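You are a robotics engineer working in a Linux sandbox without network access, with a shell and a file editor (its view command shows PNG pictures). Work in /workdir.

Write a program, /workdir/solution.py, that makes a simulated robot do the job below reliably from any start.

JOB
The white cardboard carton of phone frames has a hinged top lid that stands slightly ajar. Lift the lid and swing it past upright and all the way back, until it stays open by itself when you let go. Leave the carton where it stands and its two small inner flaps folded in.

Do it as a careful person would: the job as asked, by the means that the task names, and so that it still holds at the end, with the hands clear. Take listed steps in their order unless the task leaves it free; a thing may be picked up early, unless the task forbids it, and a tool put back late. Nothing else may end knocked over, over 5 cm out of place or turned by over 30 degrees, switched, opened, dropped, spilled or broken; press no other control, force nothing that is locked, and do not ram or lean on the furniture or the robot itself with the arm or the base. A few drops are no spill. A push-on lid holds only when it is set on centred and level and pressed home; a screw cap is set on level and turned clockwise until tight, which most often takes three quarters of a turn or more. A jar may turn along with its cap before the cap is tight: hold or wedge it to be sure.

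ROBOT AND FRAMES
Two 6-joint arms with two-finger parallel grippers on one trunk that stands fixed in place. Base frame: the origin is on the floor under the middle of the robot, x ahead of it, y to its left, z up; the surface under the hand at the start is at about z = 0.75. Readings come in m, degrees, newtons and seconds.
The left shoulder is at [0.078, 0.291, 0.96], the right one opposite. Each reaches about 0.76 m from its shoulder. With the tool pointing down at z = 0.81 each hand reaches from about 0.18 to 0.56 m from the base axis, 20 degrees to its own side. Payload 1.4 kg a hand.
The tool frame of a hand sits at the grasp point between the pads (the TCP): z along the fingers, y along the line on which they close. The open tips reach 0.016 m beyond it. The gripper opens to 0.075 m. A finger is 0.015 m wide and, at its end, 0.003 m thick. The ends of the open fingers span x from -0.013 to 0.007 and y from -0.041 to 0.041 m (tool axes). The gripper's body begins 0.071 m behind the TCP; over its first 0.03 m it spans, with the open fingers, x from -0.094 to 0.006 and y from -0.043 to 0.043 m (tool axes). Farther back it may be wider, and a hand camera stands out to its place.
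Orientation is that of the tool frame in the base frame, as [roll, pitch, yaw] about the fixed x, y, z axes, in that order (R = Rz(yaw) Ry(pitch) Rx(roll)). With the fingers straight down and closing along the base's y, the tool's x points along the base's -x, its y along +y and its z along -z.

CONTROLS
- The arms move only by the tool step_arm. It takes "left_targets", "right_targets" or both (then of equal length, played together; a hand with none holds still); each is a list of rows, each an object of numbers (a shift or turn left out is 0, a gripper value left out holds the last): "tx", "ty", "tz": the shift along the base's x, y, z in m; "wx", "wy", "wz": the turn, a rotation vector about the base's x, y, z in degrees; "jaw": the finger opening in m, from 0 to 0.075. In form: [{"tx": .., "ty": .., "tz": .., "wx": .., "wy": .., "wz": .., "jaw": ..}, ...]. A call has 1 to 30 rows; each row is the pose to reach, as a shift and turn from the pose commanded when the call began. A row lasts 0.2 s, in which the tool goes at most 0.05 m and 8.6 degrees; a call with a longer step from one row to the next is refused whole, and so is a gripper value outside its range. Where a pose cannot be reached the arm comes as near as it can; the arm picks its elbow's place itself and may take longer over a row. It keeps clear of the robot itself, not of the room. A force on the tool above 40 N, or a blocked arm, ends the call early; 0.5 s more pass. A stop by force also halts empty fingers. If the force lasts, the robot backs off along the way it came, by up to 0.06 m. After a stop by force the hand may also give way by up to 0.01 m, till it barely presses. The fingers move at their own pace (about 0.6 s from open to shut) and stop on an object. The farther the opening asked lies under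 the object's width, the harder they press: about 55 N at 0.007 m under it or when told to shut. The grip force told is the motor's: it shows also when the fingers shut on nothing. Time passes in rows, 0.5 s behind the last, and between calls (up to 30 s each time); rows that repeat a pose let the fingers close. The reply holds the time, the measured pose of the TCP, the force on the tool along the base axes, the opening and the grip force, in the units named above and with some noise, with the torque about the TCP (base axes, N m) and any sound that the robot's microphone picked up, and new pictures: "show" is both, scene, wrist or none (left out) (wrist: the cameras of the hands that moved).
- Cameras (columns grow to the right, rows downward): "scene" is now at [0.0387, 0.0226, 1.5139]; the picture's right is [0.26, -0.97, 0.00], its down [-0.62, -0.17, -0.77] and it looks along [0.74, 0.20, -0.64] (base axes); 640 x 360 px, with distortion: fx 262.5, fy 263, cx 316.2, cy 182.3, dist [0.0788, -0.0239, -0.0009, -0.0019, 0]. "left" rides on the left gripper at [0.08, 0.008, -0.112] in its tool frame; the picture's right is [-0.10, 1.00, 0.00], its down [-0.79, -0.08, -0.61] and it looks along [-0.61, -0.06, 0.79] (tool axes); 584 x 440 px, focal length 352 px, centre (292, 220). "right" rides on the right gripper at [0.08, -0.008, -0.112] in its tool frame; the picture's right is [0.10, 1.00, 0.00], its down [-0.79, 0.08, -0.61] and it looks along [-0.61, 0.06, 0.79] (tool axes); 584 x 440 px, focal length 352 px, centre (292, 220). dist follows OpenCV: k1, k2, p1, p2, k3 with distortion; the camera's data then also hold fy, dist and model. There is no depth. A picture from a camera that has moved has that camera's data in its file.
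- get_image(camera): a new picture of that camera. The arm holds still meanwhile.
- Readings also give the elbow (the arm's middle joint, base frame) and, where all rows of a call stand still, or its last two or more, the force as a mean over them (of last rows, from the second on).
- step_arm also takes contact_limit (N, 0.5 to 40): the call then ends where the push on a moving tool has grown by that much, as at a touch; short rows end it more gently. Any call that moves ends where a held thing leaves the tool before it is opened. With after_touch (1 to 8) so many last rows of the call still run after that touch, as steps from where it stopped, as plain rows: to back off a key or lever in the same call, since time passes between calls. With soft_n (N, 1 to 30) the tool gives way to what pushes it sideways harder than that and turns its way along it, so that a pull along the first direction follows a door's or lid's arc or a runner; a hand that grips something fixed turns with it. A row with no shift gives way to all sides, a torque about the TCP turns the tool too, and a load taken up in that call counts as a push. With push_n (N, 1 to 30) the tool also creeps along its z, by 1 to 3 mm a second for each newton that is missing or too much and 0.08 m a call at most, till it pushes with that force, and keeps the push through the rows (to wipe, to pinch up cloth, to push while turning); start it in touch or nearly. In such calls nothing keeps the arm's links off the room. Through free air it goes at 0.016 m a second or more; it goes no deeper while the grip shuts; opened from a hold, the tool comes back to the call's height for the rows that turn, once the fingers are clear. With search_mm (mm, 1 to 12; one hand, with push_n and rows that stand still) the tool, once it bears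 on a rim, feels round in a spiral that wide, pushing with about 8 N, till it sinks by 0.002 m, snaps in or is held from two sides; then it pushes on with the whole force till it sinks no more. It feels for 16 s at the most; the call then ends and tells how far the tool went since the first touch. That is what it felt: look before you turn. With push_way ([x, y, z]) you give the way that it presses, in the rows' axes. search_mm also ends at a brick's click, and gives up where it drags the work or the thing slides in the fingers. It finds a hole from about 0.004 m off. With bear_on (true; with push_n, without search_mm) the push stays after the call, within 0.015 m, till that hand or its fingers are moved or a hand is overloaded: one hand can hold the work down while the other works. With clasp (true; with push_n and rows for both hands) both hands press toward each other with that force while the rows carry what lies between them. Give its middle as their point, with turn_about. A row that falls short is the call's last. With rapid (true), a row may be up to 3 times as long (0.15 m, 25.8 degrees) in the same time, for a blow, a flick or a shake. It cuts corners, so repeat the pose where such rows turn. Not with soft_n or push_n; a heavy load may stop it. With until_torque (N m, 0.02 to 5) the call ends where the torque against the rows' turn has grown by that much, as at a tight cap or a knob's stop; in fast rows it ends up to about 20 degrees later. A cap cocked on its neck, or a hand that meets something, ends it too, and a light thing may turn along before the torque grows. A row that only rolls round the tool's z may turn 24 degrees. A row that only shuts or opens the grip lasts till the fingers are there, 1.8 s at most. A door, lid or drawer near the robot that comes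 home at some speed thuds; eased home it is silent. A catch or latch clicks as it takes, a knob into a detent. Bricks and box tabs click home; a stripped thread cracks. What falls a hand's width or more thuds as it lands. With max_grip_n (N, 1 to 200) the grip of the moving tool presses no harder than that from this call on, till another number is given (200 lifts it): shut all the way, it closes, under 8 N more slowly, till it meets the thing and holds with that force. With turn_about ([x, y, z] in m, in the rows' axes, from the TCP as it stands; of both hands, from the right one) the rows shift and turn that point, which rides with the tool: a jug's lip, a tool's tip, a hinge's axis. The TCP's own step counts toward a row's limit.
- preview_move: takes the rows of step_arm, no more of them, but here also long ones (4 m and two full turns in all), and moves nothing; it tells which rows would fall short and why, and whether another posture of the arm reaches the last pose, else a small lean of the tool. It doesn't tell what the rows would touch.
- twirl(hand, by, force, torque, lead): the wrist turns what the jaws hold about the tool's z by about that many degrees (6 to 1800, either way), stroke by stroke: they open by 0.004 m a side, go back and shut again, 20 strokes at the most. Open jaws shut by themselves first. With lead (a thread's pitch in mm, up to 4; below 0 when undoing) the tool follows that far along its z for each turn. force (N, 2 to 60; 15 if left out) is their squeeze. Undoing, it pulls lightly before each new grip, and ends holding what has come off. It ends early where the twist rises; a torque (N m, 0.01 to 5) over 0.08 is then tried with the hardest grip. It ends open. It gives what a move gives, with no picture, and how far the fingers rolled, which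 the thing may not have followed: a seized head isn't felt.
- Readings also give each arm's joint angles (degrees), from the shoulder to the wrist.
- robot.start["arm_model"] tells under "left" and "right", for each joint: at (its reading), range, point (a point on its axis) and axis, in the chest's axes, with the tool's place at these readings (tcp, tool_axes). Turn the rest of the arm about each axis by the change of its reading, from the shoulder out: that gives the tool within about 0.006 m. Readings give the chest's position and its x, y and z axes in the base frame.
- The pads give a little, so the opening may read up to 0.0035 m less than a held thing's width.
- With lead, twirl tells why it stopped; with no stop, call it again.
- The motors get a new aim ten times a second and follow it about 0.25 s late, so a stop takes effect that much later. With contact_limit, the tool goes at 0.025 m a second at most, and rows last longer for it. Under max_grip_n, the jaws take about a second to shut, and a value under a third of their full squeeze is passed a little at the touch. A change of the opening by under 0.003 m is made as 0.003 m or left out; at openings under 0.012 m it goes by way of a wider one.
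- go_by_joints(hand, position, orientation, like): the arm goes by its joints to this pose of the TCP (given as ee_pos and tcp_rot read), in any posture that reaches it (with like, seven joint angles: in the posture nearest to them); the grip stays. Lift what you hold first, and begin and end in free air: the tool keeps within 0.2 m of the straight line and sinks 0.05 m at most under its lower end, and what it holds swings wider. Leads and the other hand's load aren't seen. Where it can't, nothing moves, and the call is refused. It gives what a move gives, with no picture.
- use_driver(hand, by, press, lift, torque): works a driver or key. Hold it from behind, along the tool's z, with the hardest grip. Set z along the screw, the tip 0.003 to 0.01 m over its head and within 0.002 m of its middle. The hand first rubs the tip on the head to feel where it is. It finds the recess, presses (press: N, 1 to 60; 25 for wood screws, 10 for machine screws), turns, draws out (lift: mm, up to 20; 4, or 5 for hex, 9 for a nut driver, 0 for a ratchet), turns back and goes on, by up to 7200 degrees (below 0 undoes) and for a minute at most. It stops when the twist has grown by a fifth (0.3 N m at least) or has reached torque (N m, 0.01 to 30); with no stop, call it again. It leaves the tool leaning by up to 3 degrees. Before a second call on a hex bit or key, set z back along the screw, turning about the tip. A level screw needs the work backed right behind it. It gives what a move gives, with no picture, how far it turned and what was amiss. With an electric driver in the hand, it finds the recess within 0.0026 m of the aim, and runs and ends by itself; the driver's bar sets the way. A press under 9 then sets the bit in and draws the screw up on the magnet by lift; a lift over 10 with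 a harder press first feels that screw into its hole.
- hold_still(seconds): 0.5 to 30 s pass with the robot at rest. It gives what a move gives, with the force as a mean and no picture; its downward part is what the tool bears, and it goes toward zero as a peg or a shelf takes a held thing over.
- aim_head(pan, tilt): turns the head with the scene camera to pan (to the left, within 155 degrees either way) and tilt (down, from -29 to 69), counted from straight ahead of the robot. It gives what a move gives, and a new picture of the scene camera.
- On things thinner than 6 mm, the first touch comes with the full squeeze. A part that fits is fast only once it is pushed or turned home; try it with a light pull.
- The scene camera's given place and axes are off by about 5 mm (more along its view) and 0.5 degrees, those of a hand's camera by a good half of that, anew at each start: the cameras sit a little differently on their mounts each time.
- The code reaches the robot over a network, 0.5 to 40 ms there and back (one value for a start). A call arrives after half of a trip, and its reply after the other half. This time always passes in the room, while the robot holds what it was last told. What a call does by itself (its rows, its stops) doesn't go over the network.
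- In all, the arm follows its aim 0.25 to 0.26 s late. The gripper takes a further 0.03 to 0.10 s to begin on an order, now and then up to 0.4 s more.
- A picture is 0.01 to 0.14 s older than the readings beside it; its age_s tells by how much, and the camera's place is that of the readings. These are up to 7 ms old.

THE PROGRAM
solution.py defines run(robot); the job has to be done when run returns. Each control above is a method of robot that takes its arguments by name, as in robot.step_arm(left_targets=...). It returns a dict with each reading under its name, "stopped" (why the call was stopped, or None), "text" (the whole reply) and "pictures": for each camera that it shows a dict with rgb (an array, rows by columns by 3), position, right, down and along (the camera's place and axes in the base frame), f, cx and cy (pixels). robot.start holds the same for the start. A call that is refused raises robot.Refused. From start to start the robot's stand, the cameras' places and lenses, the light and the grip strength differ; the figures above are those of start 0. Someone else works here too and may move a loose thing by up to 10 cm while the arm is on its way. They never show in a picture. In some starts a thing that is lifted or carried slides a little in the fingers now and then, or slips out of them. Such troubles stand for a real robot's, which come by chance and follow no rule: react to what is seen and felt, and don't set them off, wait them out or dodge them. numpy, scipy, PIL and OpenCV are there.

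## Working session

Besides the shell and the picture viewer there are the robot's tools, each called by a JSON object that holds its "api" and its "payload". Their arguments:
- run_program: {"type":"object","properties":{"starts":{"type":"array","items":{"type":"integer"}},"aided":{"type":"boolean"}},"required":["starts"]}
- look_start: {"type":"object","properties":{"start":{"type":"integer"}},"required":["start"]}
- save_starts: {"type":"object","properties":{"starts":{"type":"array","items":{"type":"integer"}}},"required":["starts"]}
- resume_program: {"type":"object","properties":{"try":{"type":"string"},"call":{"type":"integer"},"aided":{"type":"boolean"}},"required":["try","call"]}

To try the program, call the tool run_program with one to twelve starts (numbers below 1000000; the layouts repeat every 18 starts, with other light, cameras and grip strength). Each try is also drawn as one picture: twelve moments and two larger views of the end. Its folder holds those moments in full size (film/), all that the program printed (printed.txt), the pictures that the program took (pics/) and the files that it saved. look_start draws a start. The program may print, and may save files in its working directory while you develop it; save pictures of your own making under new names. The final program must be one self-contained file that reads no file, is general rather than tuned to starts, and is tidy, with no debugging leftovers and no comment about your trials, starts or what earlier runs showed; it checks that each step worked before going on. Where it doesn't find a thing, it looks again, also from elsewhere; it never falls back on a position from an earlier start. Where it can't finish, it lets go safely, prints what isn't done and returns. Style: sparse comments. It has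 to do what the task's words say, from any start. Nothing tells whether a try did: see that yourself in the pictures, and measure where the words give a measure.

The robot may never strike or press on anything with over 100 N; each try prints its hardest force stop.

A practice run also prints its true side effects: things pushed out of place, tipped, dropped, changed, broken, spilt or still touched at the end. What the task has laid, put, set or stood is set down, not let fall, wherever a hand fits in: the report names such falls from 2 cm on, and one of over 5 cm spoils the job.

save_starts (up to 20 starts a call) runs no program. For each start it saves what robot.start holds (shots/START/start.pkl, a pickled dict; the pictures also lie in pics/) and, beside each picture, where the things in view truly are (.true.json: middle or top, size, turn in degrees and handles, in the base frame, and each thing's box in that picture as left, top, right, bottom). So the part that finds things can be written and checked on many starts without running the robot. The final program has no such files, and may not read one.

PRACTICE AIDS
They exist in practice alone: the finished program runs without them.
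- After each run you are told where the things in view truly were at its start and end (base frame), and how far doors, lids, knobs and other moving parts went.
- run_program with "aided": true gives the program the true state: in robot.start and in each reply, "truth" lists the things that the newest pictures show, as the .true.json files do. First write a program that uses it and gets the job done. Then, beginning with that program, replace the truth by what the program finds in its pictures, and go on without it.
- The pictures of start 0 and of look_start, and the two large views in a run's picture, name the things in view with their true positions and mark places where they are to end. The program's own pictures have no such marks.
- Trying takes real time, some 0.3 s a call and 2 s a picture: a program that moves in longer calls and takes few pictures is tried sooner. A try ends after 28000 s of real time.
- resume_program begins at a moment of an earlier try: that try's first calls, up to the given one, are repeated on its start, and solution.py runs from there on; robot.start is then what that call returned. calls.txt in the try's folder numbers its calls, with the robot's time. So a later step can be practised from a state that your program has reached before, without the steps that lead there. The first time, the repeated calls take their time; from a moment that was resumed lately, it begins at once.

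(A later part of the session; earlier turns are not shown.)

View /workdir/pics/z.png

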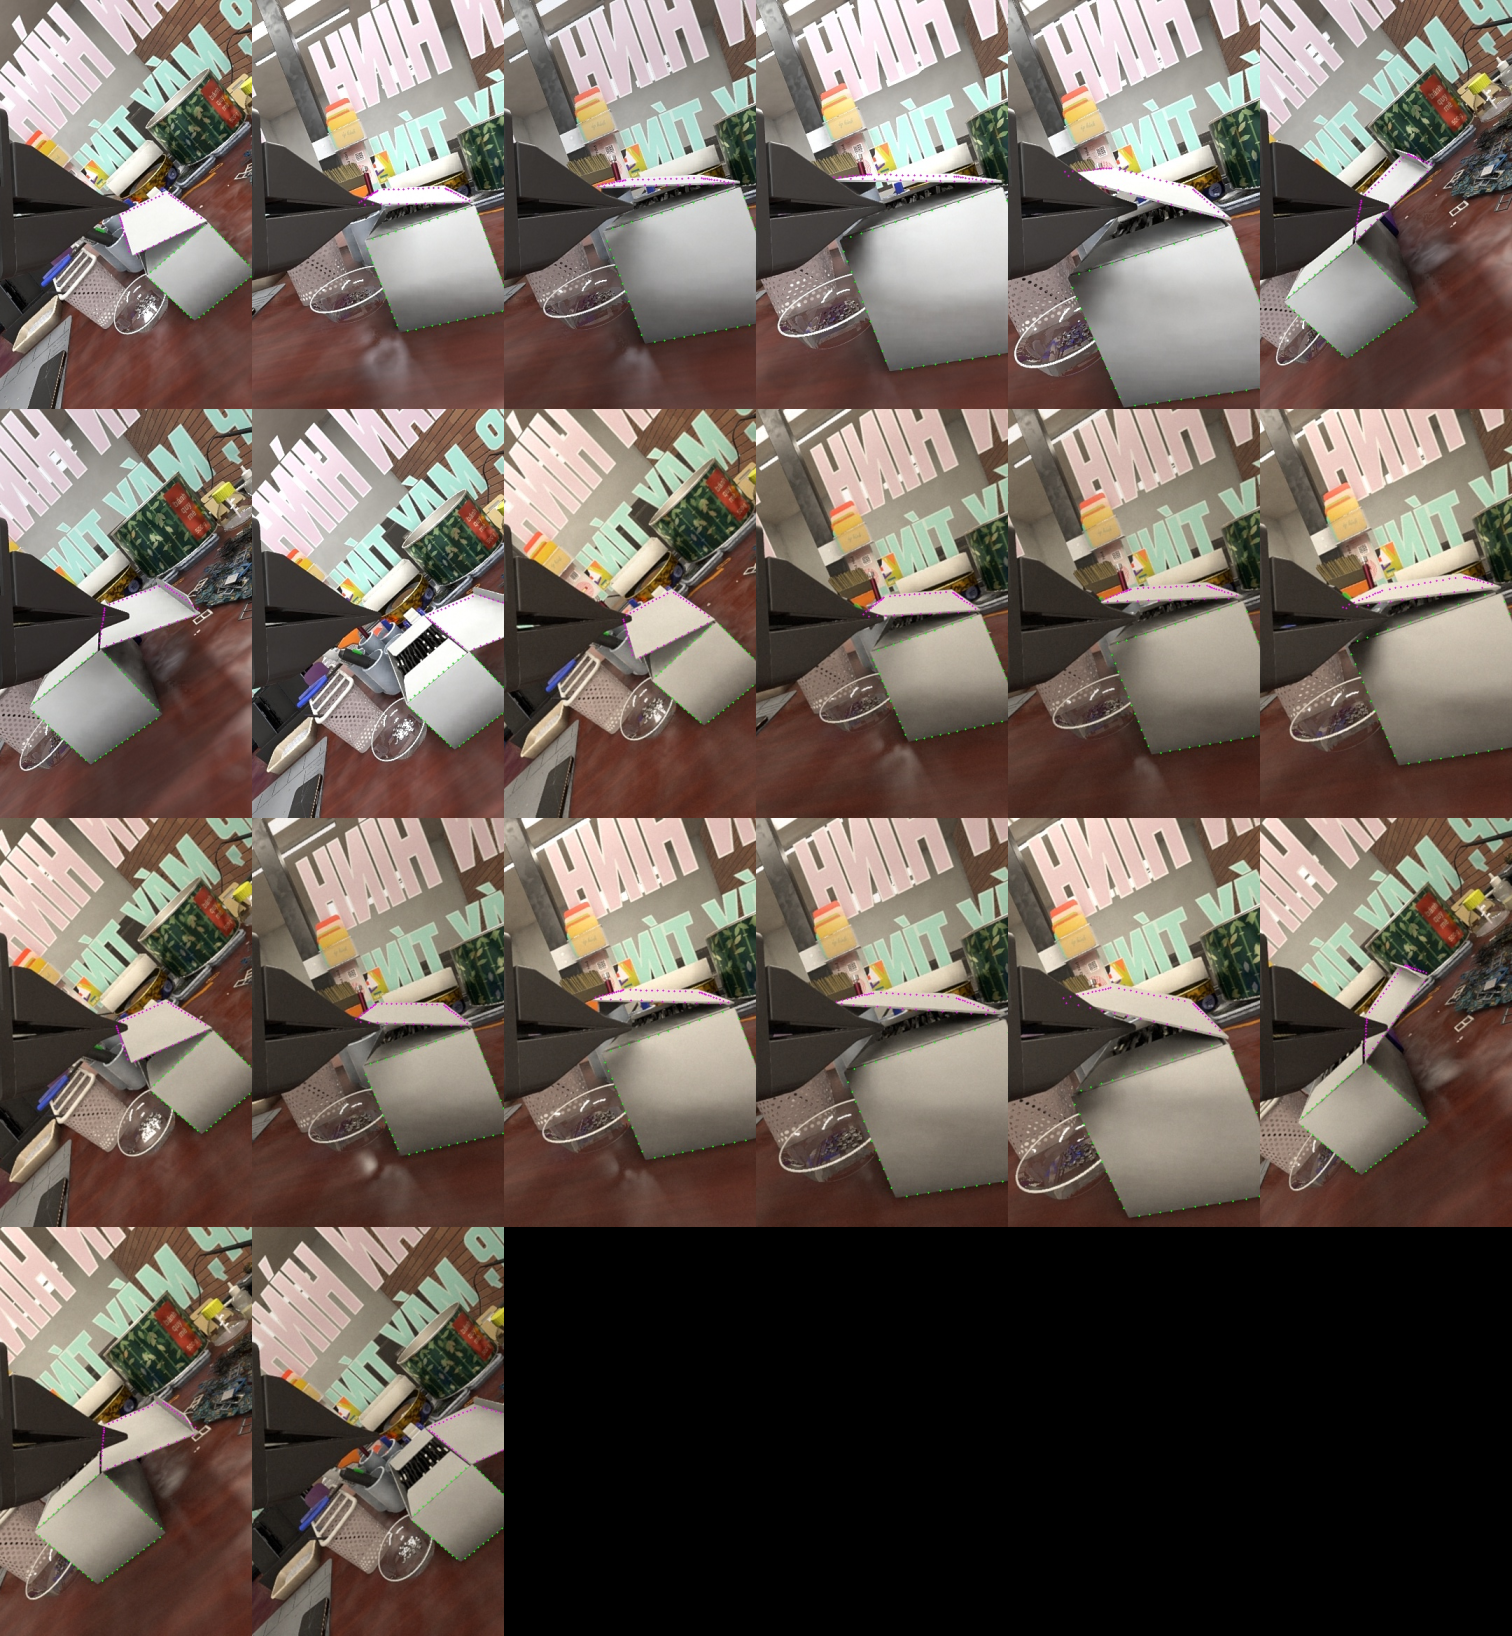

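```bash
cd /workdir && cat ctl.txt
```

```text
class Trouble(Exception):
    pass


def pointing(yaw, dip, roll):
    """Tool axes with the fingers heading along yaw and dipped; at roll 0 the camera hangs below."""
    return turn(Z, yaw) @ turn(Y, dip) @ turn(X, roll) @ turn(Y, 90)


# Places of the left fingertips, and aims of the head (pan, tilt), from which the head sees the table.
LOOKOUTS = [((0.45, 0.22, 0.96), (5, 45)), ((0.42, 0.40, 0.98), (15, 52)), ((0.42, 0.40, 0.98), (-10, 42))]
RIGHT_PARK = np.array([0.28, -0.38, 1.0])
ENTRY_RADIUS = 0.068


class Job:
    """The carton is kept in the frame of the hand's readings, so that their error cancels near it."""

    def __init__(self, robot):
        self.robot, self.reading = robot, robot.start
        self.carton, self.lid = None, AJAR
        self.votes = np.zeros(len(APEX_SHIFTS))

    def pose(self, hand="left"):
        axes = Rotation.from_euler("xyz", self.reading[hand + "_tcp_rot"], degrees=True).as_matrix()
        return np.array(self.reading[hand + "_ee_pos"]) + axes @ TIP, axes

    def tip(self):
        return self.carton.local(self.pose()[0])

    def move(self, goals, step, hand="left", **grip):
        """Lead the fingertips through (point, axes) goals, counted from where the hand is read."""
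        tip, axes = self.pose(hand)
        poses = [(tip - axes @ TIP, axes)]
        for point, goal in goals:
            swing = Rotation.from_matrix(goal @ axes.T).as_rotvec()
            count = int(max(np.linalg.norm(point - tip) / step, np.degrees(np.linalg.norm(swing)) / 7)) + 1
            for share in np.arange(1, count + 1) / count:
                between = Rotation.from_rotvec(swing * share).as_matrix() @ axes
                poses.append((tip + (point - tip) * share - between @ TIP, between))
            tip, axes = point, goal
        poses.append(poses[-1])
        for first in range(0, len(poses) - 1, 30):
            (start, frame), *rest = poses[first:first + 31]
            rows = [np.r_[p - start, Rotation.from_matrix(a @ frame.T).as_rotvec(degrees=True)] for p, a in rest]
            rows = [dict(zip(("tx", "ty", "tz", "wx", "wy", "wz"), row.tolist()), **grip) for row in rows]
            self.reading = self.robot.step_arm(**{hand + "_targets": rows})
            if self.reading["stopped"]:
                raise Trouble(f"the {hand} arm was stopped ({self.reading['stopped']})")
        if np.linalg.norm(self.pose(hand)[0] - tip) > 0.035:
            raise Trouble(f"the {hand} hand fell short of its goal")

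    def goal(self, point, angle):
        """A pose at a point of the carton frame, with the hand turned to suit this stage of the sweep."""
        dip, roll = np.interp(angle, (35, 170), (14, 35)), np.interp(angle, (35, 170), (-80, -60))
        return self.carton.world(np.array(point)), pointing(self.carton.yaw - 18, dip, roll)

    def on_arc(self, angle, depth=None):
        """The sweep stays well inside the tuck flap on the lid's free edge."""
        radius = np.interp(angle, (10, 35, 120, 170), (ENTRY_RADIUS, 0.054, 0.054, 0.06))
        if depth is None:
            depth = np.interp(angle, (10, 25, 50), (0.012, 0.015, 0.026))
        return self.goal(about_hinge(depth, radius, angle), angle)

    def park_right(self):
        tip, axes = self.pose("right")
        self.move([(np.r_[tip[:2], max(tip[2], RIGHT_PARK[2])], axes), (RIGHT_PARK, axes)], 0.04, "right")

    def park_left(self, place=LOOKOUTS[0][0]):
        self.move([(np.array(place), pointing(-10, 25, -70))], 0.04, jaw=0.0)

    def withdraw(self):
        """Straight back out of the carton, then up; the arm sinks a little as it turns round."""
        tip, axes = self.pose()
        if self.carton is not None and self.tip()[2] < 0.09:
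            back = tip - self.carton.axes[:, 0] * max(self.tip()[0] + 0.05, 0.01) + 0.012 * Z
            self.move([(tip + 0.008 * Z, axes), (back, axes), (back + (0.1 - self.tip()[2]) * Z, axes)], 0.015)

    def survey(self):
        for place, (pan, tilt) in LOOKOUTS:
            self.park_left(place)
            self.reading = self.robot.aim_head(pan=pan, tilt=tilt)
            view = View(self.reading["pictures"]["scene"], 0.6)
            for lid in dict.fromkeys((self.lid, AJAR, 45, 135, 165, OPEN_AIM)):
                found = find_on_table(view, lid)
                note("survey", self, lid, found.fit, found.origin.round(4), found.yaw)
                if found.fit > 0.42:
                    self.carton = found
                    return
        raise Trouble("the carton is not to be seen")

    def look(self, doubt=0.007):
        """Measure the carton and its lid from the left hand; the fingers' own image trues the camera."""
        picture = self.robot.get_image(camera="left")["pictures"]["left"]
        view, soft = View(picture, 1.0), View(picture, 2.5, 2.0)
        hidden = cv2.fillPoly(np.zeros(view.shown.shape, np.uint8), [GRIPPER_OUTLINE], 1)
        view.shown = soft.shown = 1 - cv2.dilate(hidden, np.ones((15, 33), np.uint8)).astype(np.float32)
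        self.votes += apex_votes(view)
        shift = (APEX_SHIFTS[self.votes.argmax()] / view.focal * APEX_DEPTH) @ view.axes[:2]
        view.position = soft.position = view.position - shift
        seen = find_near(view, soft, self.carton, doubt)
        lid, clear = lid_angle(view, seen)
        tip = self.pose()[0]
        origin = tip - self.carton.axes @ seen.local(tip)
        note("look", self, seen.fit, (seen.local(tip) * 1000).round(1), ((origin - self.carton.origin) * 1000).round(1), seen.yaw - self.carton.yaw, lid, clear, view=view, seen=seen, lid=lid)
        if seen.fit < 0.48 or abs(seen.yaw - self.carton.yaw) > 12:
            raise Trouble("the carton is not where it was seen")
        if clear < 0.45:
            raise Trouble("the lid is not to be made out")
        self.carton, self.lid = Carton(origin, self.carton.axes, seen.fit), lid
        return view, seen

    def hover(self):
        self.move([self.goal((-0.10, 0.04, 0.11), 170)], 0.035)
        return self.look(0.015)

    def creep(self, point):
        """Advance in short steps, each of which corrects the drift that joint friction causes."""
        for _ in range(20):
            tip = self.tip()
            ahead, aside = point[0] - tip[0], np.abs(point - tip)[1:]
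            in_line = aside[0] < 0.005 and aside[1] < 0.003
            if ahead < 0.0015 and (in_line or tip[0] > 0):
                return
            advance = min(ahead, 0.005) if in_line or not -0.009 < tip[0] < 0.002 else 0.0
            self.move([self.goal((tip[0] + advance, *point[1:]), 0)], 0.006)
        raise Trouble("the fingertips don't settle in line with the gap")

    def enter_gap(self):
        angles = [self.lid]

        def gap(depth):
            return about_hinge(depth, ENTRY_RADIUS, np.clip(0.46 * np.median(angles), 3.5, 14))

        self.move([self.goal(gap(-0.075) + 0.045 * Z, 0), self.goal(gap(-0.055) + 0.02 * Z, 0)], 0.02)
        self.look(0.01)
        angles.append(self.lid)
        self.move([self.goal(gap(-0.028) + 0.005 * Z, 0)], 0.01)
        self.creep(gap(-0.018))
        self.look()
        angles.append(self.lid)
        if np.median(angles) < 7:
            raise Trouble("the gap under the lid is too narrow for the fingertips")
        self.creep(gap(0.011))
        self.look()
        if self.tip()[0] < 0.004 or abs(self.tip()[2] - gap(0)[2]) > 0.008:
            raise Trouble("the fingertips missed the gap")
        self.move([self.on_arc(25), self.on_arc(40)], 0.008)
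        self.look()
        if not 30 < self.lid < 70:
            raise Trouble("the lid did not rise with the fingers")
        return 40

    def get_behind_lid(self):
        angle = self.lid - 25
        self.move([self.on_arc(angle, -0.06)], 0.02)
        self.look(0.01)
        self.move([self.on_arc(angle, -0.015)], 0.015)
        self.move([self.on_arc(angle)], 0.01)
        return angle

    def stand_back(self, angle):
        self.move([self.on_arc(angle - 25), self.on_arc(140, -0.05)], 0.015)
        self.look(0.01)

    def sweep(self, start):
        for first, last in ((start, 100), (max(start, 100), 135), (max(start, 135), 165)):
            if first < last:
                self.move([self.on_arc(a) for a in np.linspace(first, last, 7)[1:]], 0.012)
        self.stand_back(165)
        if self.lid < 135:
            raise Trouble("the lid did not swing over")

    def ease_down(self):
        """Bring the lid to just short of its stop, where a push would tip the carton."""
        aim = OPEN_AIM - 1
        for _ in range(3):
            if self.lid >= OPEN_ENOUGH:
                return
            above = min(self.lid - 25, 150)
            self.move([self.on_arc(above, -0.02), self.on_arc(above), self.on_arc(aim - 20)], 0.015)
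            for angle in (aim - 10, aim - 4, aim, aim):
                self.move([self.on_arc(angle)], 0.005)
            note("pressed", self, aim, ((self.tip() - self.carton.local(self.on_arc(aim)[0])) * 1000).round(1))
            self.stand_back(aim)
            aim += np.clip(OPEN_AIM - self.lid, 0, 4)

    def attempt(self):
        """One go at the lid from whatever state it is in; tells whether it stays open untouched."""
        self.survey()
        self.hover()
        if self.lid < 150:
            self.sweep(self.enter_gap() if self.lid < 40 else self.get_behind_lid())
        else:
            self.move([self.on_arc(140, -0.05)], 0.02)
            self.look(0.01)
        self.ease_down()
        self.withdraw()
        self.robot.hold_still(seconds=2)
        view, seen = self.hover()
        if self.lid < OPEN_ENOUGH - 5:
            raise Trouble(f"the lid rests at only {self.lid:.0f} degrees")
        return flaps_folded(view, seen)


def run(robot):
    job = Job(robot)
    outcome = "Not done: the lid is not open all the way."
    for _ in range(4):
        try:
            job.park_right()
            folded = job.attempt()
            outcome = f"The lid stays open at {job.lid:.0f} degrees."
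            if not folded:
                outcome += " Not confirmed: that both inner flaps lie folded in."
            break
        except (Trouble, robot.Refused) as trouble:
            print(f"Backing off: {trouble}.")
            try:
                job.withdraw()
            except (Trouble, robot.Refused) as trouble:
                print(f"Backing off was cut short: {trouble}.")
    try:
        job.withdraw()
        job.park_left()
    except (Trouble, robot.Refused) as trouble:
        print(f"The left hand is not parked: {trouble}.")
    print(outcome)
```

```bash
cd /workdir && cat vis.txt && cat dev.txt
```

```text
"""Open the carton's lid: the shut left fingertips slip into the gap at its near end and sweep it round."""
import cv2
import numpy as np
from scipy.optimize import least_squares
from scipy.spatial.transform import Rotation

X, Y, Z = np.eye(3)
TABLE_Z = 0.75

# Carton frame: origin at the near top corner on the hinge side, x along the hinge, y across, z up.
LENGTH, WIDTH, HEIGHT = 0.16, 0.09, 0.085
FACE_MIDDLE = np.array([0.0, WIDTH / 2, -HEIGHT / 2])
HINGE = np.array([0.0, 0.0005, 0.0015])
LID_WIDTH, CARD, FLAP_LENGTH = 0.09, 0.001, 0.048
AJAR, OPEN_ENOUGH, OPEN_AIM = 18.0, 193.0, 197.0

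TIP = np.array([0.0, 0.0, 0.015])  # middle of the shut fingertips, tool frame
# The shut left gripper as its own camera shows it (px), and the fingers' point relative to its apex.
GRIPPER_OUTLINE = np.array([(284, 170), (247, 242), (188, 325), (186, 346), (132, 352), (112, 440),
                            (500, 440), (482, 378), (392, 378), (386, 325), (333, 242), (296, 170)])
APEX, APEX_DEPTH = np.array([290.0, 175.0]), 0.146
POINT_OUTLINE = np.array([(-33, 62), (-15, 28), (-4, 2), (4, 2), (15, 28), (33, 62)], float)
APEX_SHIFTS = np.stack(np.meshgrid(np.arange(-28.0, 29), np.arange(-24.0, 25)), -1).reshape(-1, 2)


def turn(axis, degrees):
    return Rotation.from_rotvec(np.radians(degrees) * axis).as_matrix()


def about_hinge(along, out, angle, above=0.0):
    """Points in the carton frame, given in the axes of a lid that stands at this angle."""
    along, out, a = np.broadcast_arrays(along, out, np.radians(angle))
    cos, sin = np.cos(a), np.sin(a)
    return HINGE + np.stack([along, out * cos - above * sin, out * sin + above * cos], -1)


class Carton:
    def __init__(self, origin, axes, fit=0.0):
        self.origin, self.axes, self.fit = origin, axes, fit

    def world(self, points):
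        return points @ self.axes.T + self.origin

    def local(self, points):
        return (points - self.origin) @ self.axes

    @property
    def yaw(self):
        return np.degrees(np.arctan2(self.axes[1, 0], self.axes[0, 0]))


class View:
    """A picture with its camera and its colour gradients."""

    def __init__(self, picture, blur, gain=1.0):
        self.position = np.array(picture["position"], float)
        self.axes = Rotation.from_matrix([picture["right"], picture["down"], picture["along"]]).as_matrix()
        self.focal = np.array([picture["f"], picture.get("fy", picture["f"])], float)
        self.centre = np.array([picture["cx"], picture["cy"]], float)
        self.dist = picture.get("dist")
        lab = cv2.cvtColor(np.ascontiguousarray(picture["rgb"], np.float32) / 255, cv2.COLOR_RGB2Lab)
        self.lab = cv2.GaussianBlur(lab, (0, 0), blur)
        gx, gy = cv2.Sobel(self.lab, cv2.CV_32F, 1, 0) / 8, cv2.Sobel(self.lab, cv2.CV_32F, 0, 1) / 8
        self.gx, self.gy = gx * gain, gy * gain
        self.busy = np.sqrt((gx ** 2 + gy ** 2).sum(-1))
        self.shown = np.ones(self.busy.shape, np.float32)

    def project(self, points):
        cam = (points - self.position) @ self.axes.T
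        xy = cam[..., :2] / np.maximum(cam[..., 2:], 0.01)
        if self.dist is not None:
            k1, k2, p1, p2, k3 = self.dist
            x, y = np.moveaxis(np.clip(xy, -1.7, 1.7), -1, 0)
            r2 = x * x + y * y
            radial = 1 + r2 * (k1 + r2 * (k2 + r2 * k3))
            xy = np.stack([x * radial + 2 * p1 * x * y + p2 * (r2 + 2 * x * x),
                           y * radial + 2 * p2 * x * y + p1 * (r2 + 2 * y * y)], -1)
        return xy * self.focal + self.centre

    @staticmethod
    def sample(image, px):
        flat = px.reshape(-1, 2).astype(np.float32)
        grid = np.pad(flat, ((0, -len(flat) % 1024), (0, 0))).reshape(-1, 1024, 2)
        values = cv2.remap(image, grid, None, cv2.INTER_LINEAR).reshape((-1,) + image.shape[2:])
        return values[:len(flat)].reshape(px.shape[:-1] + image.shape[2:])

    def lines(self, points, ahead):
        """Pixels and unit normals of edge points; ahead lies a little farther along each edge."""
        px = self.project(points)
        way = self.project(ahead) - px
        way /= np.linalg.norm(way, axis=-1, keepdims=True) + 1e-9
        return px, np.stack([-way[..., 1], way[..., 0]], -1)

    def contrast(self, px, normal):
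        """Colour step per pixel across an edge, less that along it."""
        gx, gy = self.sample(self.gx, px), self.sample(self.gy, px)
        nx, ny = normal[..., :1], normal[..., 1:]
        across = np.linalg.norm(gx * nx + gy * ny, axis=-1)
        along = np.linalg.norm(gy * nx - gx * ny, axis=-1)
        return np.maximum(across - 1.5 * along, 0)

    def mean(self, values, px):
        """Mean over the last axis; points that the picture doesn't show count only a little."""
        weight = self.sample(self.shown, px)
        return 1.15 * (values * weight).sum(-1) / (weight.sum(-1) + 0.15 * values.shape[-1])

    def edge(self, points, ahead):
        """Near 1 where the points lie on edges of their own direction."""
        px, normal = self.lines(points, ahead)
        step = self.contrast(px, normal)
        return self.mean(step / (step + 1.5), px)

    def plain(self, points):
        """Near 1 where the points lie on smooth, colourless surfaces."""
        px = self.project(points)
        light, a, b = np.moveaxis(self.sample(self.lab, px), -1, 0)
        smooth = 1 / (1 + (self.sample(self.busy, px) / 2.5) ** 2)
        grey = 1 / (1 + (np.hypot(a, b) / (light + 16) / 0.2) ** 4)
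        return self.mean(smooth * grey * np.clip(light / 25, 0, 1), px)

    def match(self, origins, axes, model):
        """How well a model's edges and faces agree with the picture, for many poses."""
        points, ahead, inside = (part @ axes.transpose(0, 2, 1) + origins[:, None] for part in model)
        return self.edge(points, ahead) * self.plain(inside)


def along_edges(corners, count):
    """Points on the polyline through the corners, each with a neighbour farther along."""
    a, b = corners[:-1, None], corners[1:, None]
    share = np.linspace(0.08, 0.92, count)[:, None]
    return [(a + (b - a) * s).reshape(-1, corners.shape[1]) for s in (share, share + 0.02)]


def face_model(count):
    corners = np.array([(0, 0, 0), (0, WIDTH, 0), (0, WIDTH, -HEIGHT), (0, 0, -HEIGHT), (0, 0, 0)])
    share = np.linspace(0.13, 0.87, 4)
    return along_edges(corners, count) + [np.array([(0, a * WIDTH, -b * HEIGHT) for a in share for b in share])]


def lid_model(angle, count):
    corners = about_hinge(np.array([0, 0, 1, 1, 0]) * LENGTH, np.array([0, 1, 1, 0, 0]) * LID_WIDTH, angle, CARD)
    along, out = np.meshgrid(np.linspace(0.1, 0.9, 5) * LENGTH, np.linspace(0.15, 0.85, 4) * LID_WIDTH)
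    return along_edges(corners, count) + [about_hinge(along.ravel(), out.ravel(), angle, CARD)]


def find_on_table(view, lid):
    """The best standing pose of the carton, with its lid at about this angle, in front of the robot."""
    x, y = np.meshgrid(np.arange(0.36, 0.80, 0.005), np.arange(-0.30, 0.40, 0.004))
    spots = np.stack([x.ravel(), y.ravel(), np.full(x.size, TABLE_Z + HEIGHT)], -1)
    probes = np.array([(0, a, b) for a in (-0.025, 0.025) for b in (-0.02, -0.05)])
    spots = spots[np.argsort(-view.plain(spots[:, None] + probes))[:6000]]
    model = [np.vstack(pair) for pair in zip(face_model(5), lid_model(lid, 7))]

    def posed(poses):
        axes = Rotation.from_euler("z", poses[:, 3:], degrees=True).as_matrix()
        return poses[:, :3] - axes[:, :, 1] * WIDTH / 2, axes

    layers = [np.c_[spots, np.full(len(spots), yaw)] for yaw in range(-42, 43, 6)]
    poses, scores = np.vstack(layers), np.concatenate([view.match(*posed(p), model) for p in layers])
    rng = np.random.default_rng(0)
    for spread in (1, 0.5, 0.25):
        poses = np.repeat(poses[np.argsort(-scores)[:40]], 30, 0)
        poses += rng.normal(size=poses.shape) * [0.003, 0.002, 0, 2.5] * spread
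        scores = view.match(*posed(poses), model)
    origins, axes = posed(poses)
    return Carton(origins[scores.argmax()], axes[scores.argmax()], scores.max())


def displaced(carton, changes):
    """Origins and axes after shifts and turns about the middle of the near face."""
    axes = Rotation.from_rotvec(changes[..., 3:]).as_matrix() @ carton.axes
    return carton.world(FACE_MIDDLE) + changes[..., :3] - axes @ FACE_MIDDLE, axes


def snap(view, guess, change, spread):
    """Pull the near face onto the edges in the picture, in all six degrees of freedom."""
    points, ahead, inside = face_model(20)
    for span in (8, 5, 3, 2):
        carton = Carton(*displaced(guess, change))
        px, normal = view.lines(carton.world(points), carton.world(ahead))
        offsets = np.arange(-span, span + 0.1, 0.5)
        trail = px[:, None] + offsets[:, None] * normal[:, None]
        step = view.contrast(trail, normal[:, None]) * view.sample(view.shown, trail)
        pick = np.arange(len(px)), (np.sqrt(step) * np.exp(-0.5 * (offsets / span) ** 2)).argmax(1)
        weight = np.sqrt(step[pick] / (step[pick] + 1.5)) * (view.sample(view.shown, px) > 0.9)

        def misfit(d):
            off = view.project(Carton(*displaced(guess, d)).world(points)) - trail[pick]
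            off = (off * normal).sum(-1) * weight
            return np.r_[off / np.sqrt(1 + (off / (0.35 * span)) ** 2), d / spread]

        change = least_squares(misfit, change, x_scale=spread, max_nfev=10).x
    carton = Carton(*displaced(guess, change))
    carton.fit = view.edge(carton.world(points), carton.world(ahead)) * view.plain(carton.world(inside))
    return carton


def find_near(view, soft, guess, doubt):
    """The pose of the carton in a hand's picture, given one that is off by about doubt (m)."""
    rng = np.random.default_rng(0)
    model = face_model(8)
    spread = np.array([doubt] * 3 + [np.radians(4)] * 3)
    changes = rng.normal(size=(20000, 6)) * spread * 1.2
    scores = soft.match(*displaced(guess, changes), model)
    for share in (0.25, 0.12):
        changes = np.repeat(changes[np.argsort(-scores)[:60]], 40, 0)
        changes += rng.normal(size=changes.shape) * spread * share * [1, 1, 1, 2, 2, 2]
        scores = soft.match(*displaced(guess, changes), model)
    return max((snap(view, guess, c, spread) for c in changes[np.argsort(-scores)[:18:3]]), key=lambda c: c.fit)


def apex_votes(view):
    """How well each shift of the dark point of the shut fingers fits a hand's picture."""
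    points, ahead = along_edges(POINT_OUTLINE, 6)
    way = (ahead - points) / np.linalg.norm(ahead - points, axis=1, keepdims=True)
    outward = np.stack([way[:, 1], -way[:, 0]], -1)
    px = APEX + APEX_SHIFTS[:, None] + points
    inner, outer = view.sample(view.lab, px - 2 * outward), view.sample(view.lab, px + 2 * outward)
    step = np.linalg.norm(outer - inner, axis=-1) * (outer[..., 0] > inner[..., 0] - 3)
    dark = 1 / (1 + (inner[..., 0] / 35) ** 6 + (np.hypot(inner[..., 1], inner[..., 2]) / 9) ** 4)
    return (dark * step / (step + 12)).mean(-1)


def lid_angle(view, carton):
    """The angle at which the lid's near edge and free edge fit the picture best, and how well."""
    angles = np.arange(5.0, 206, 0.5)[:, None, None]
    out = np.linspace(0.25, 0.96, 24) * LID_WIDTH
    slack = np.array([-0.0007, 0, 0.0007])[:, None, None] * Z
    near = view.edge(*(carton.world(about_hinge(0, r, angles, CARD) + slack) for r in (out, out + 0.002)))
    along = np.linspace(0.03, 0.5, 12) * LENGTH
    width = LID_WIDTH + np.linspace(-0.003, 0.003, 7)[:, None]
    free = view.edge(*(carton.world(about_hinge(x, width, angles, CARD)) for x in (along, along + 0.004)))
    score = near.max(-1) + near.mean(-1) + 0.5 * free.max(-1)
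    return angles.ravel()[score.argmax()], near.max(-1)[score.argmax()]


def flaps_folded(view, carton):
    """Seen from above the near end, folded flaps are light and leave the dark middle open."""
    along = np.arange(0.015, 0.14, 0.002)
    points = along[:, None, None] * X + np.linspace(0.015, 0.06, 10)[:, None] * Y + CARD * Z
    light = np.median(view.sample(view.lab, view.project(carton.world(points)))[..., 0], axis=1)
    dark = along[light < 0.55 * np.median(light[:8])]
    return len(dark) > 0 and abs(dark[0] - FLAP_LENGTH) < 0.016 and dark[-1] > LENGTH - FLAP_LENGTH - 0.025


import pickle
LOG = []
class Spy:
    def __init__(s, r): s.r = r; s.start = r.start; s.Refused = r.Refused; s.truth = None; s.pic = None
    def __getattr__(s, name):
        def call(**kw):
            rep = getattr(s.r, name)(**kw)
            if rep.get('truth'): s.truth = rep['truth']
            if 'left' in (rep.get('pictures') or {}): s.pic = rep['pictures']['left']['rgb']
            LOG.append((name, rep)); return rep
        return call
def note(tag, job, *a, view=None, seen=None, lid=None):
    T = {t['name']: t for t in (job.robot.truth or [])}
    print(tag, *[round(float(x), 2) if np.ndim(x) == 0 and not isinstance(x, str) else x for x in a], '| true', T.get('carton lid', {}).get('now'), T.get('white carton', {}).get('centre'), file=OUT)
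    if view is not None:
        im = job.robot.pic[..., ::-1].copy()
        for m, col in ((face_model(12), (0, 255, 0)), (lid_model(lid, 12), (255, 0, 255))):
            for p in view.project(seen.world(m[0])): cv2.circle(im, tuple(np.round(p).astype(int).tolist()), 1, col, -1)
        cv2.imwrite(f'fit{len(LOG):03d}.jpg', im)
    LOG.append(('note', dict(tag=tag, lid=lid, carton=None if job.carton is None else dict(vars(job.carton)), seen=None if seen is None else dict(vars(seen)), pos=None if view is None else view.position)))
_run = run
def run(robot):
    global OUT
    OUT = open('notes.txt', 'w')
    try: _run(Spy(robot))
    finally: OUT.close(); pickle.dump(LOG, open('log.pkl', 'wb'))
```

```bash
cd /workdir && ls runs && cat runs/008_start16/notes.txt | head -60; cat runs/008_start3/notes.txt | head -40; cat t3.py
```

```text
002_start1
003_start0
004_start0
005_start0
006_start1
006_start11
006_start14
006_start16
006_start2
006_start3
007_start0
007_start1
008_start16
008_start2
008_start3
survey 18.0 0.65 [ 5.956e-01 -2.000e-04  8.350e-01] -0.1 | true 18.0 [0.671, 0.043, 0.792]
look 0.74 [-95.2  45.8  93.8] [-5.9 -7.1 13.4] -2.05 18.0 0.89 | true 18.0 [0.671, 0.043, 0.792]
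look 0.7 [-52.2  62.3  27.4] [-4.6  5.5  1. ] -2.92 19.5 0.84 | true 18.0 [0.671, 0.043, 0.792]
look 0.66 [-16.6  65.4  13.5] [-0.4  1.2 -0.2] -3.15 19.0 0.8 | true 18.0 [0.671, 0.043, 0.792]
look 0.65 [ 8.6 67.3  9.4] [ 1.   0.3 -0.2] -3.37 17.5 0.8 | true 16.1 [0.672, 0.043, 0.792]
look 0.66 [13.2 52.  10.9] [ 4.  -5.1  2.9] -4.47 19.5 0.72 | true 20.9 [0.676, 0.041, 0.792]
survey 19.5 0.37 [ 6.14e-01 -4.00e-04  8.35e-01] -4.96 | true 41.4 None
survey 18.0 0.36 [6.121e-01 1.000e-04 8.350e-01] -5.05 | true 41.4 None
survey 45.0 0.58 [ 0.5991 -0.0009  0.835 ] 0.34 | true 41.4 None
look 0.68 [-100.6   49.9   99. ] [-5.7 -9.  12.3] -2.02 42.0 0.84 | true 41.4 [0.676, 0.041, 0.792]
look 0.71 [-53.3  51.8  20.9] [-3.4  7.1  1.3] -3.73 42.5 0.64 | true 41.4 [0.676, 0.041, 0.792]
look 0.71 [-49.4 -39.1  18.1] [-3.8 -4.4  3.8] -5.25 177.0 0.85 | true 175.4 [0.676, 0.041, 0.792]
pressed 196.0 [-0.6 -0.3 -0.8] | true 194.9 [0.676, 0.041, 0.792]
look 0.72 [-51.6 -40.4  19.5] [-0.9  0.1 -0.2] -5.31 200.5 0.89 | true 199.6 [0.676, 0.041, 0.792]
look 0.65 [-108.6   36.2  118.4] [11.4  2.7 -0.3] -3.68 84.5 0.64 | true 199.6 [0.676, 0.041, 0.792]
survey 84.5 0.22 [0.6442 0.0031 0.835 ] 18.56 | true 199.6 [0.676, 0.041, 0.792]
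survey 18.0 0.24 [0.6496 0.0028 0.835 ] 10.81 | true 199.6 [0.676, 0.041, 0.792]
survey 45.0 0.23 [0.6441 0.0015 0.835 ] 19.92 | true 199.6 [0.676, 0.041, 0.792]
survey 135.0 0.28 [ 0.5986 -0.0017  0.835 ] -1.81 | true 199.6 [0.676, 0.041, 0.792]
survey 165.0 0.3 [ 0.5973 -0.0009  0.835 ] -1.68 | true 199.6 [0.676, 0.041, 0.792]
survey 197.0 0.51 [ 0.5999 -0.0016  0.835 ] -0.15 | true 199.6 [0.676, 0.041, 0.792]
look 0.67 [-96.5  47.   98.9] [-4.1 -6.4 16. ] -3.07 78.0 0.5 | true 199.6 [0.676, 0.041, 0.792]
look 0.77 [-54.3  26.1  44.9] [-6.3  5.1  0.7] -4.5 202.0 0.65 | true 199.6 [0.676, 0.041, 0.792]
look 0.73 [-47.5 -37.8  23.8] [-2.6 -4.4  0.7] -4.74 200.5 0.89 | true 199.6 [0.676, 0.041, 0.792]
look 0.67 [-109.1   36.8  118.1] [10.   1.1 -0.7] -3.01 84.0 0.64 | true 199.6 [0.676, 0.041, 0.792]
survey 84.0 0.21 [0.6442 0.0028 0.835 ] 18.89 | true 199.6 [0.676, 0.041, 0.792]
survey 18.0 0.24 [0.6491 0.0035 0.835 ] 10.3 | true 199.6 [0.676, 0.041, 0.792]
survey 45.0 0.22 [0.6444 0.0016 0.835 ] 19.65 | true 199.6 [0.676, 0.041, 0.792]
survey 135.0 0.28 [ 0.5989 -0.001   0.835 ] -1.96 | true 199.6 [0.676, 0.041, 0.792]
survey 165.0 0.3 [ 0.5969 -0.0014  0.835 ] -1.46 | true 199.6 [0.676, 0.041, 0.792]
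survey 197.0 0.51 [ 0.5996 -0.002   0.835 ] 0.26 | true 199.6 [0.676, 0.041, 0.792]
look 0.68 [-97.   44.8  99.8] [-3.2 -5.6 15.4] -3.38 78.5 0.5 | true 199.6 [0.676, 0.041, 0.792]
look 0.76 [-54.3  24.7  45.9] [-5.5  5.6  1. ] -4.58 202.0 0.64 | true 199.6 [0.676, 0.041, 0.792]
look 0.72 [-44.4 -38.3  22.6] [-4.3 -5.2  0.6] -5.17 200.5 0.89 | true 199.6 [0.676, 0.041, 0.792]
look 0.65 [-108.8   35.1  117.1] [9.5 3.5 0.1] -3.99 84.5 0.65 | true 199.6 [0.676, 0.041, 0.792]
survey 18.0 0.63 [0.5529 0.05   0.835 ] -1.43 | true 18.0 [0.621, 0.093, 0.792]
look 0.7 [-93.   46.4  93.6] [-7.6 -6.2 13.8] 0.9 18.0 0.88 | true 18.0 [0.621, 0.093, 0.792]
look 0.66 [-50.3  64.   29.9] [-5.9  4.5  0.4] 0.71 18.5 0.84 | true 18.0 [0.621, 0.093, 0.792]
look 0.6 [-17.3  67.1  14.2] [-0.4  0.5 -0.1] 0.85 19.0 0.76 | true 18.0 [0.621, 0.093, 0.792]
look 0.6 [ 3.5 66.3  6.3] [7.  1.7 1.9] -1.44 13.0 0.77 | true 14.6 [0.626, 0.092, 0.792]
survey 13.0 0.56 [0.5585 0.0525 0.835 ] -4.71 | true 22.6 None
look 0.69 [-93.5  50.7  96.1] [-11.2  -8.9  13.1] 1.93 22.5 0.89 | true 22.6 [0.627, 0.093, 0.792]
look 0.66 [-48.6  60.9  32.9] [-5.2  5.9  0.7] 1.85 23.5 0.81 | true 22.6 [0.627, 0.093, 0.792]
look 0.63 [-17.8  65.7  12.9] [ 0.   1.3 -0.3] 1.71 24.0 0.8 | true 22.6 [0.627, 0.093, 0.792]
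look 0.63 [10.1 65.2 16. ] [ 0.7  1.8 -0.6] 1.47 25.5 0.77 | true 24.3 [0.627, 0.093, 0.792]
look 0.61 [19.6 47.9 20.1] [-0.  -3.   2.4] 1.09 34.5 0.66 | true 35.4 [0.627, 0.093, 0.792]
look 0.67 [-53.1 -38.9  24.6] [ 1.3 -5.1  1.9] 0.59 169.5 0.7 | true 167.8 [0.627, 0.093, 0.792]
pressed 196.0 [-0.  -0.2 -0.6] | true 194.6 [0.627, 0.093, 0.792]
look 0.68 [-52.6 -40.8  24.2] [ 0.1 -0.7 -0.1] 0.68 200.5 0.88 | true 199.8 [0.627, 0.093, 0.792]
look 0.64 [-102.4   36.   121.3] [ 6.   1.5 -0.7] 1.37 202.5 0.62 | true 199.8 [0.627, 0.093, 0.792]
from kin import *; from tools import *
from scipy.spatial import cKDTree
np.set_printoptions(precision=3,suppress=True,linewidth=200)
pts=[]
for z in np.linspace(0.016,-0.071,60):
    h=np.interp(-z,[-0.016,0.025,0.06,0.071],[0.003,0.011,0.026,0.028]); x0=np.interp(-z,[-0.016,0.071],[-0.008,-0.07]); x1=np.interp(-z,[-.016,.071],[0.007,0.014])
    for x in np.linspace(x0,x1,16):
        for y in (-h,0,h): pts.append((x,y,z))
pts=np.array(pts)
tuck=np.array([(u,0.088,-h) for h in np.linspace(0,0.015,16) for u in np.linspace(0.004+h*0.8,0.08,70)])
for name,R_,D_,yaw in (('a',[0.068,0.054,0.058],[0.011,0.014,0.024],-18),):
  for th in (8,14,20,30,40,50,60,90,120,190):
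    d=np.interp(th,[10,25,50],D_); r=np.interp(th,[10,35,120],R_)
    t=np.array([d,r*np.cos(np.radians(th)),0.0025+r*np.sin(np.radians(th))]);R=toolR(yaw,np.interp(th,[35,170],[14,35]),np.interp(th,[35,170],[-80,-60]))
    P=(pts-[0,0,0.015])@R.T+t
    dd=np.maximum(np.maximum([0,0,-.085]-P,P-[.16,.09,.0015]),0); clear=np.linalg.norm(dd,axis=1).min()
    m=(P[:,0]>0)&(np.hypot(P[:,1],P[:,2]-.0025)<0.09); ang=np.degrees(np.arctan2(P[m,2]-.0025,P[m,1]))%360; a=max(18,np.where(ang<300,ang,0).max())
    T=Rot.from_euler('x',a,degrees=True).apply(tuck)+[0,0,.0025]
    print(name,th,'box clear',round(clear*1000),'lid at',round(a,1),'tuck clear',round(cKDTree(P).query(T)[0].min()*1000,1))
```

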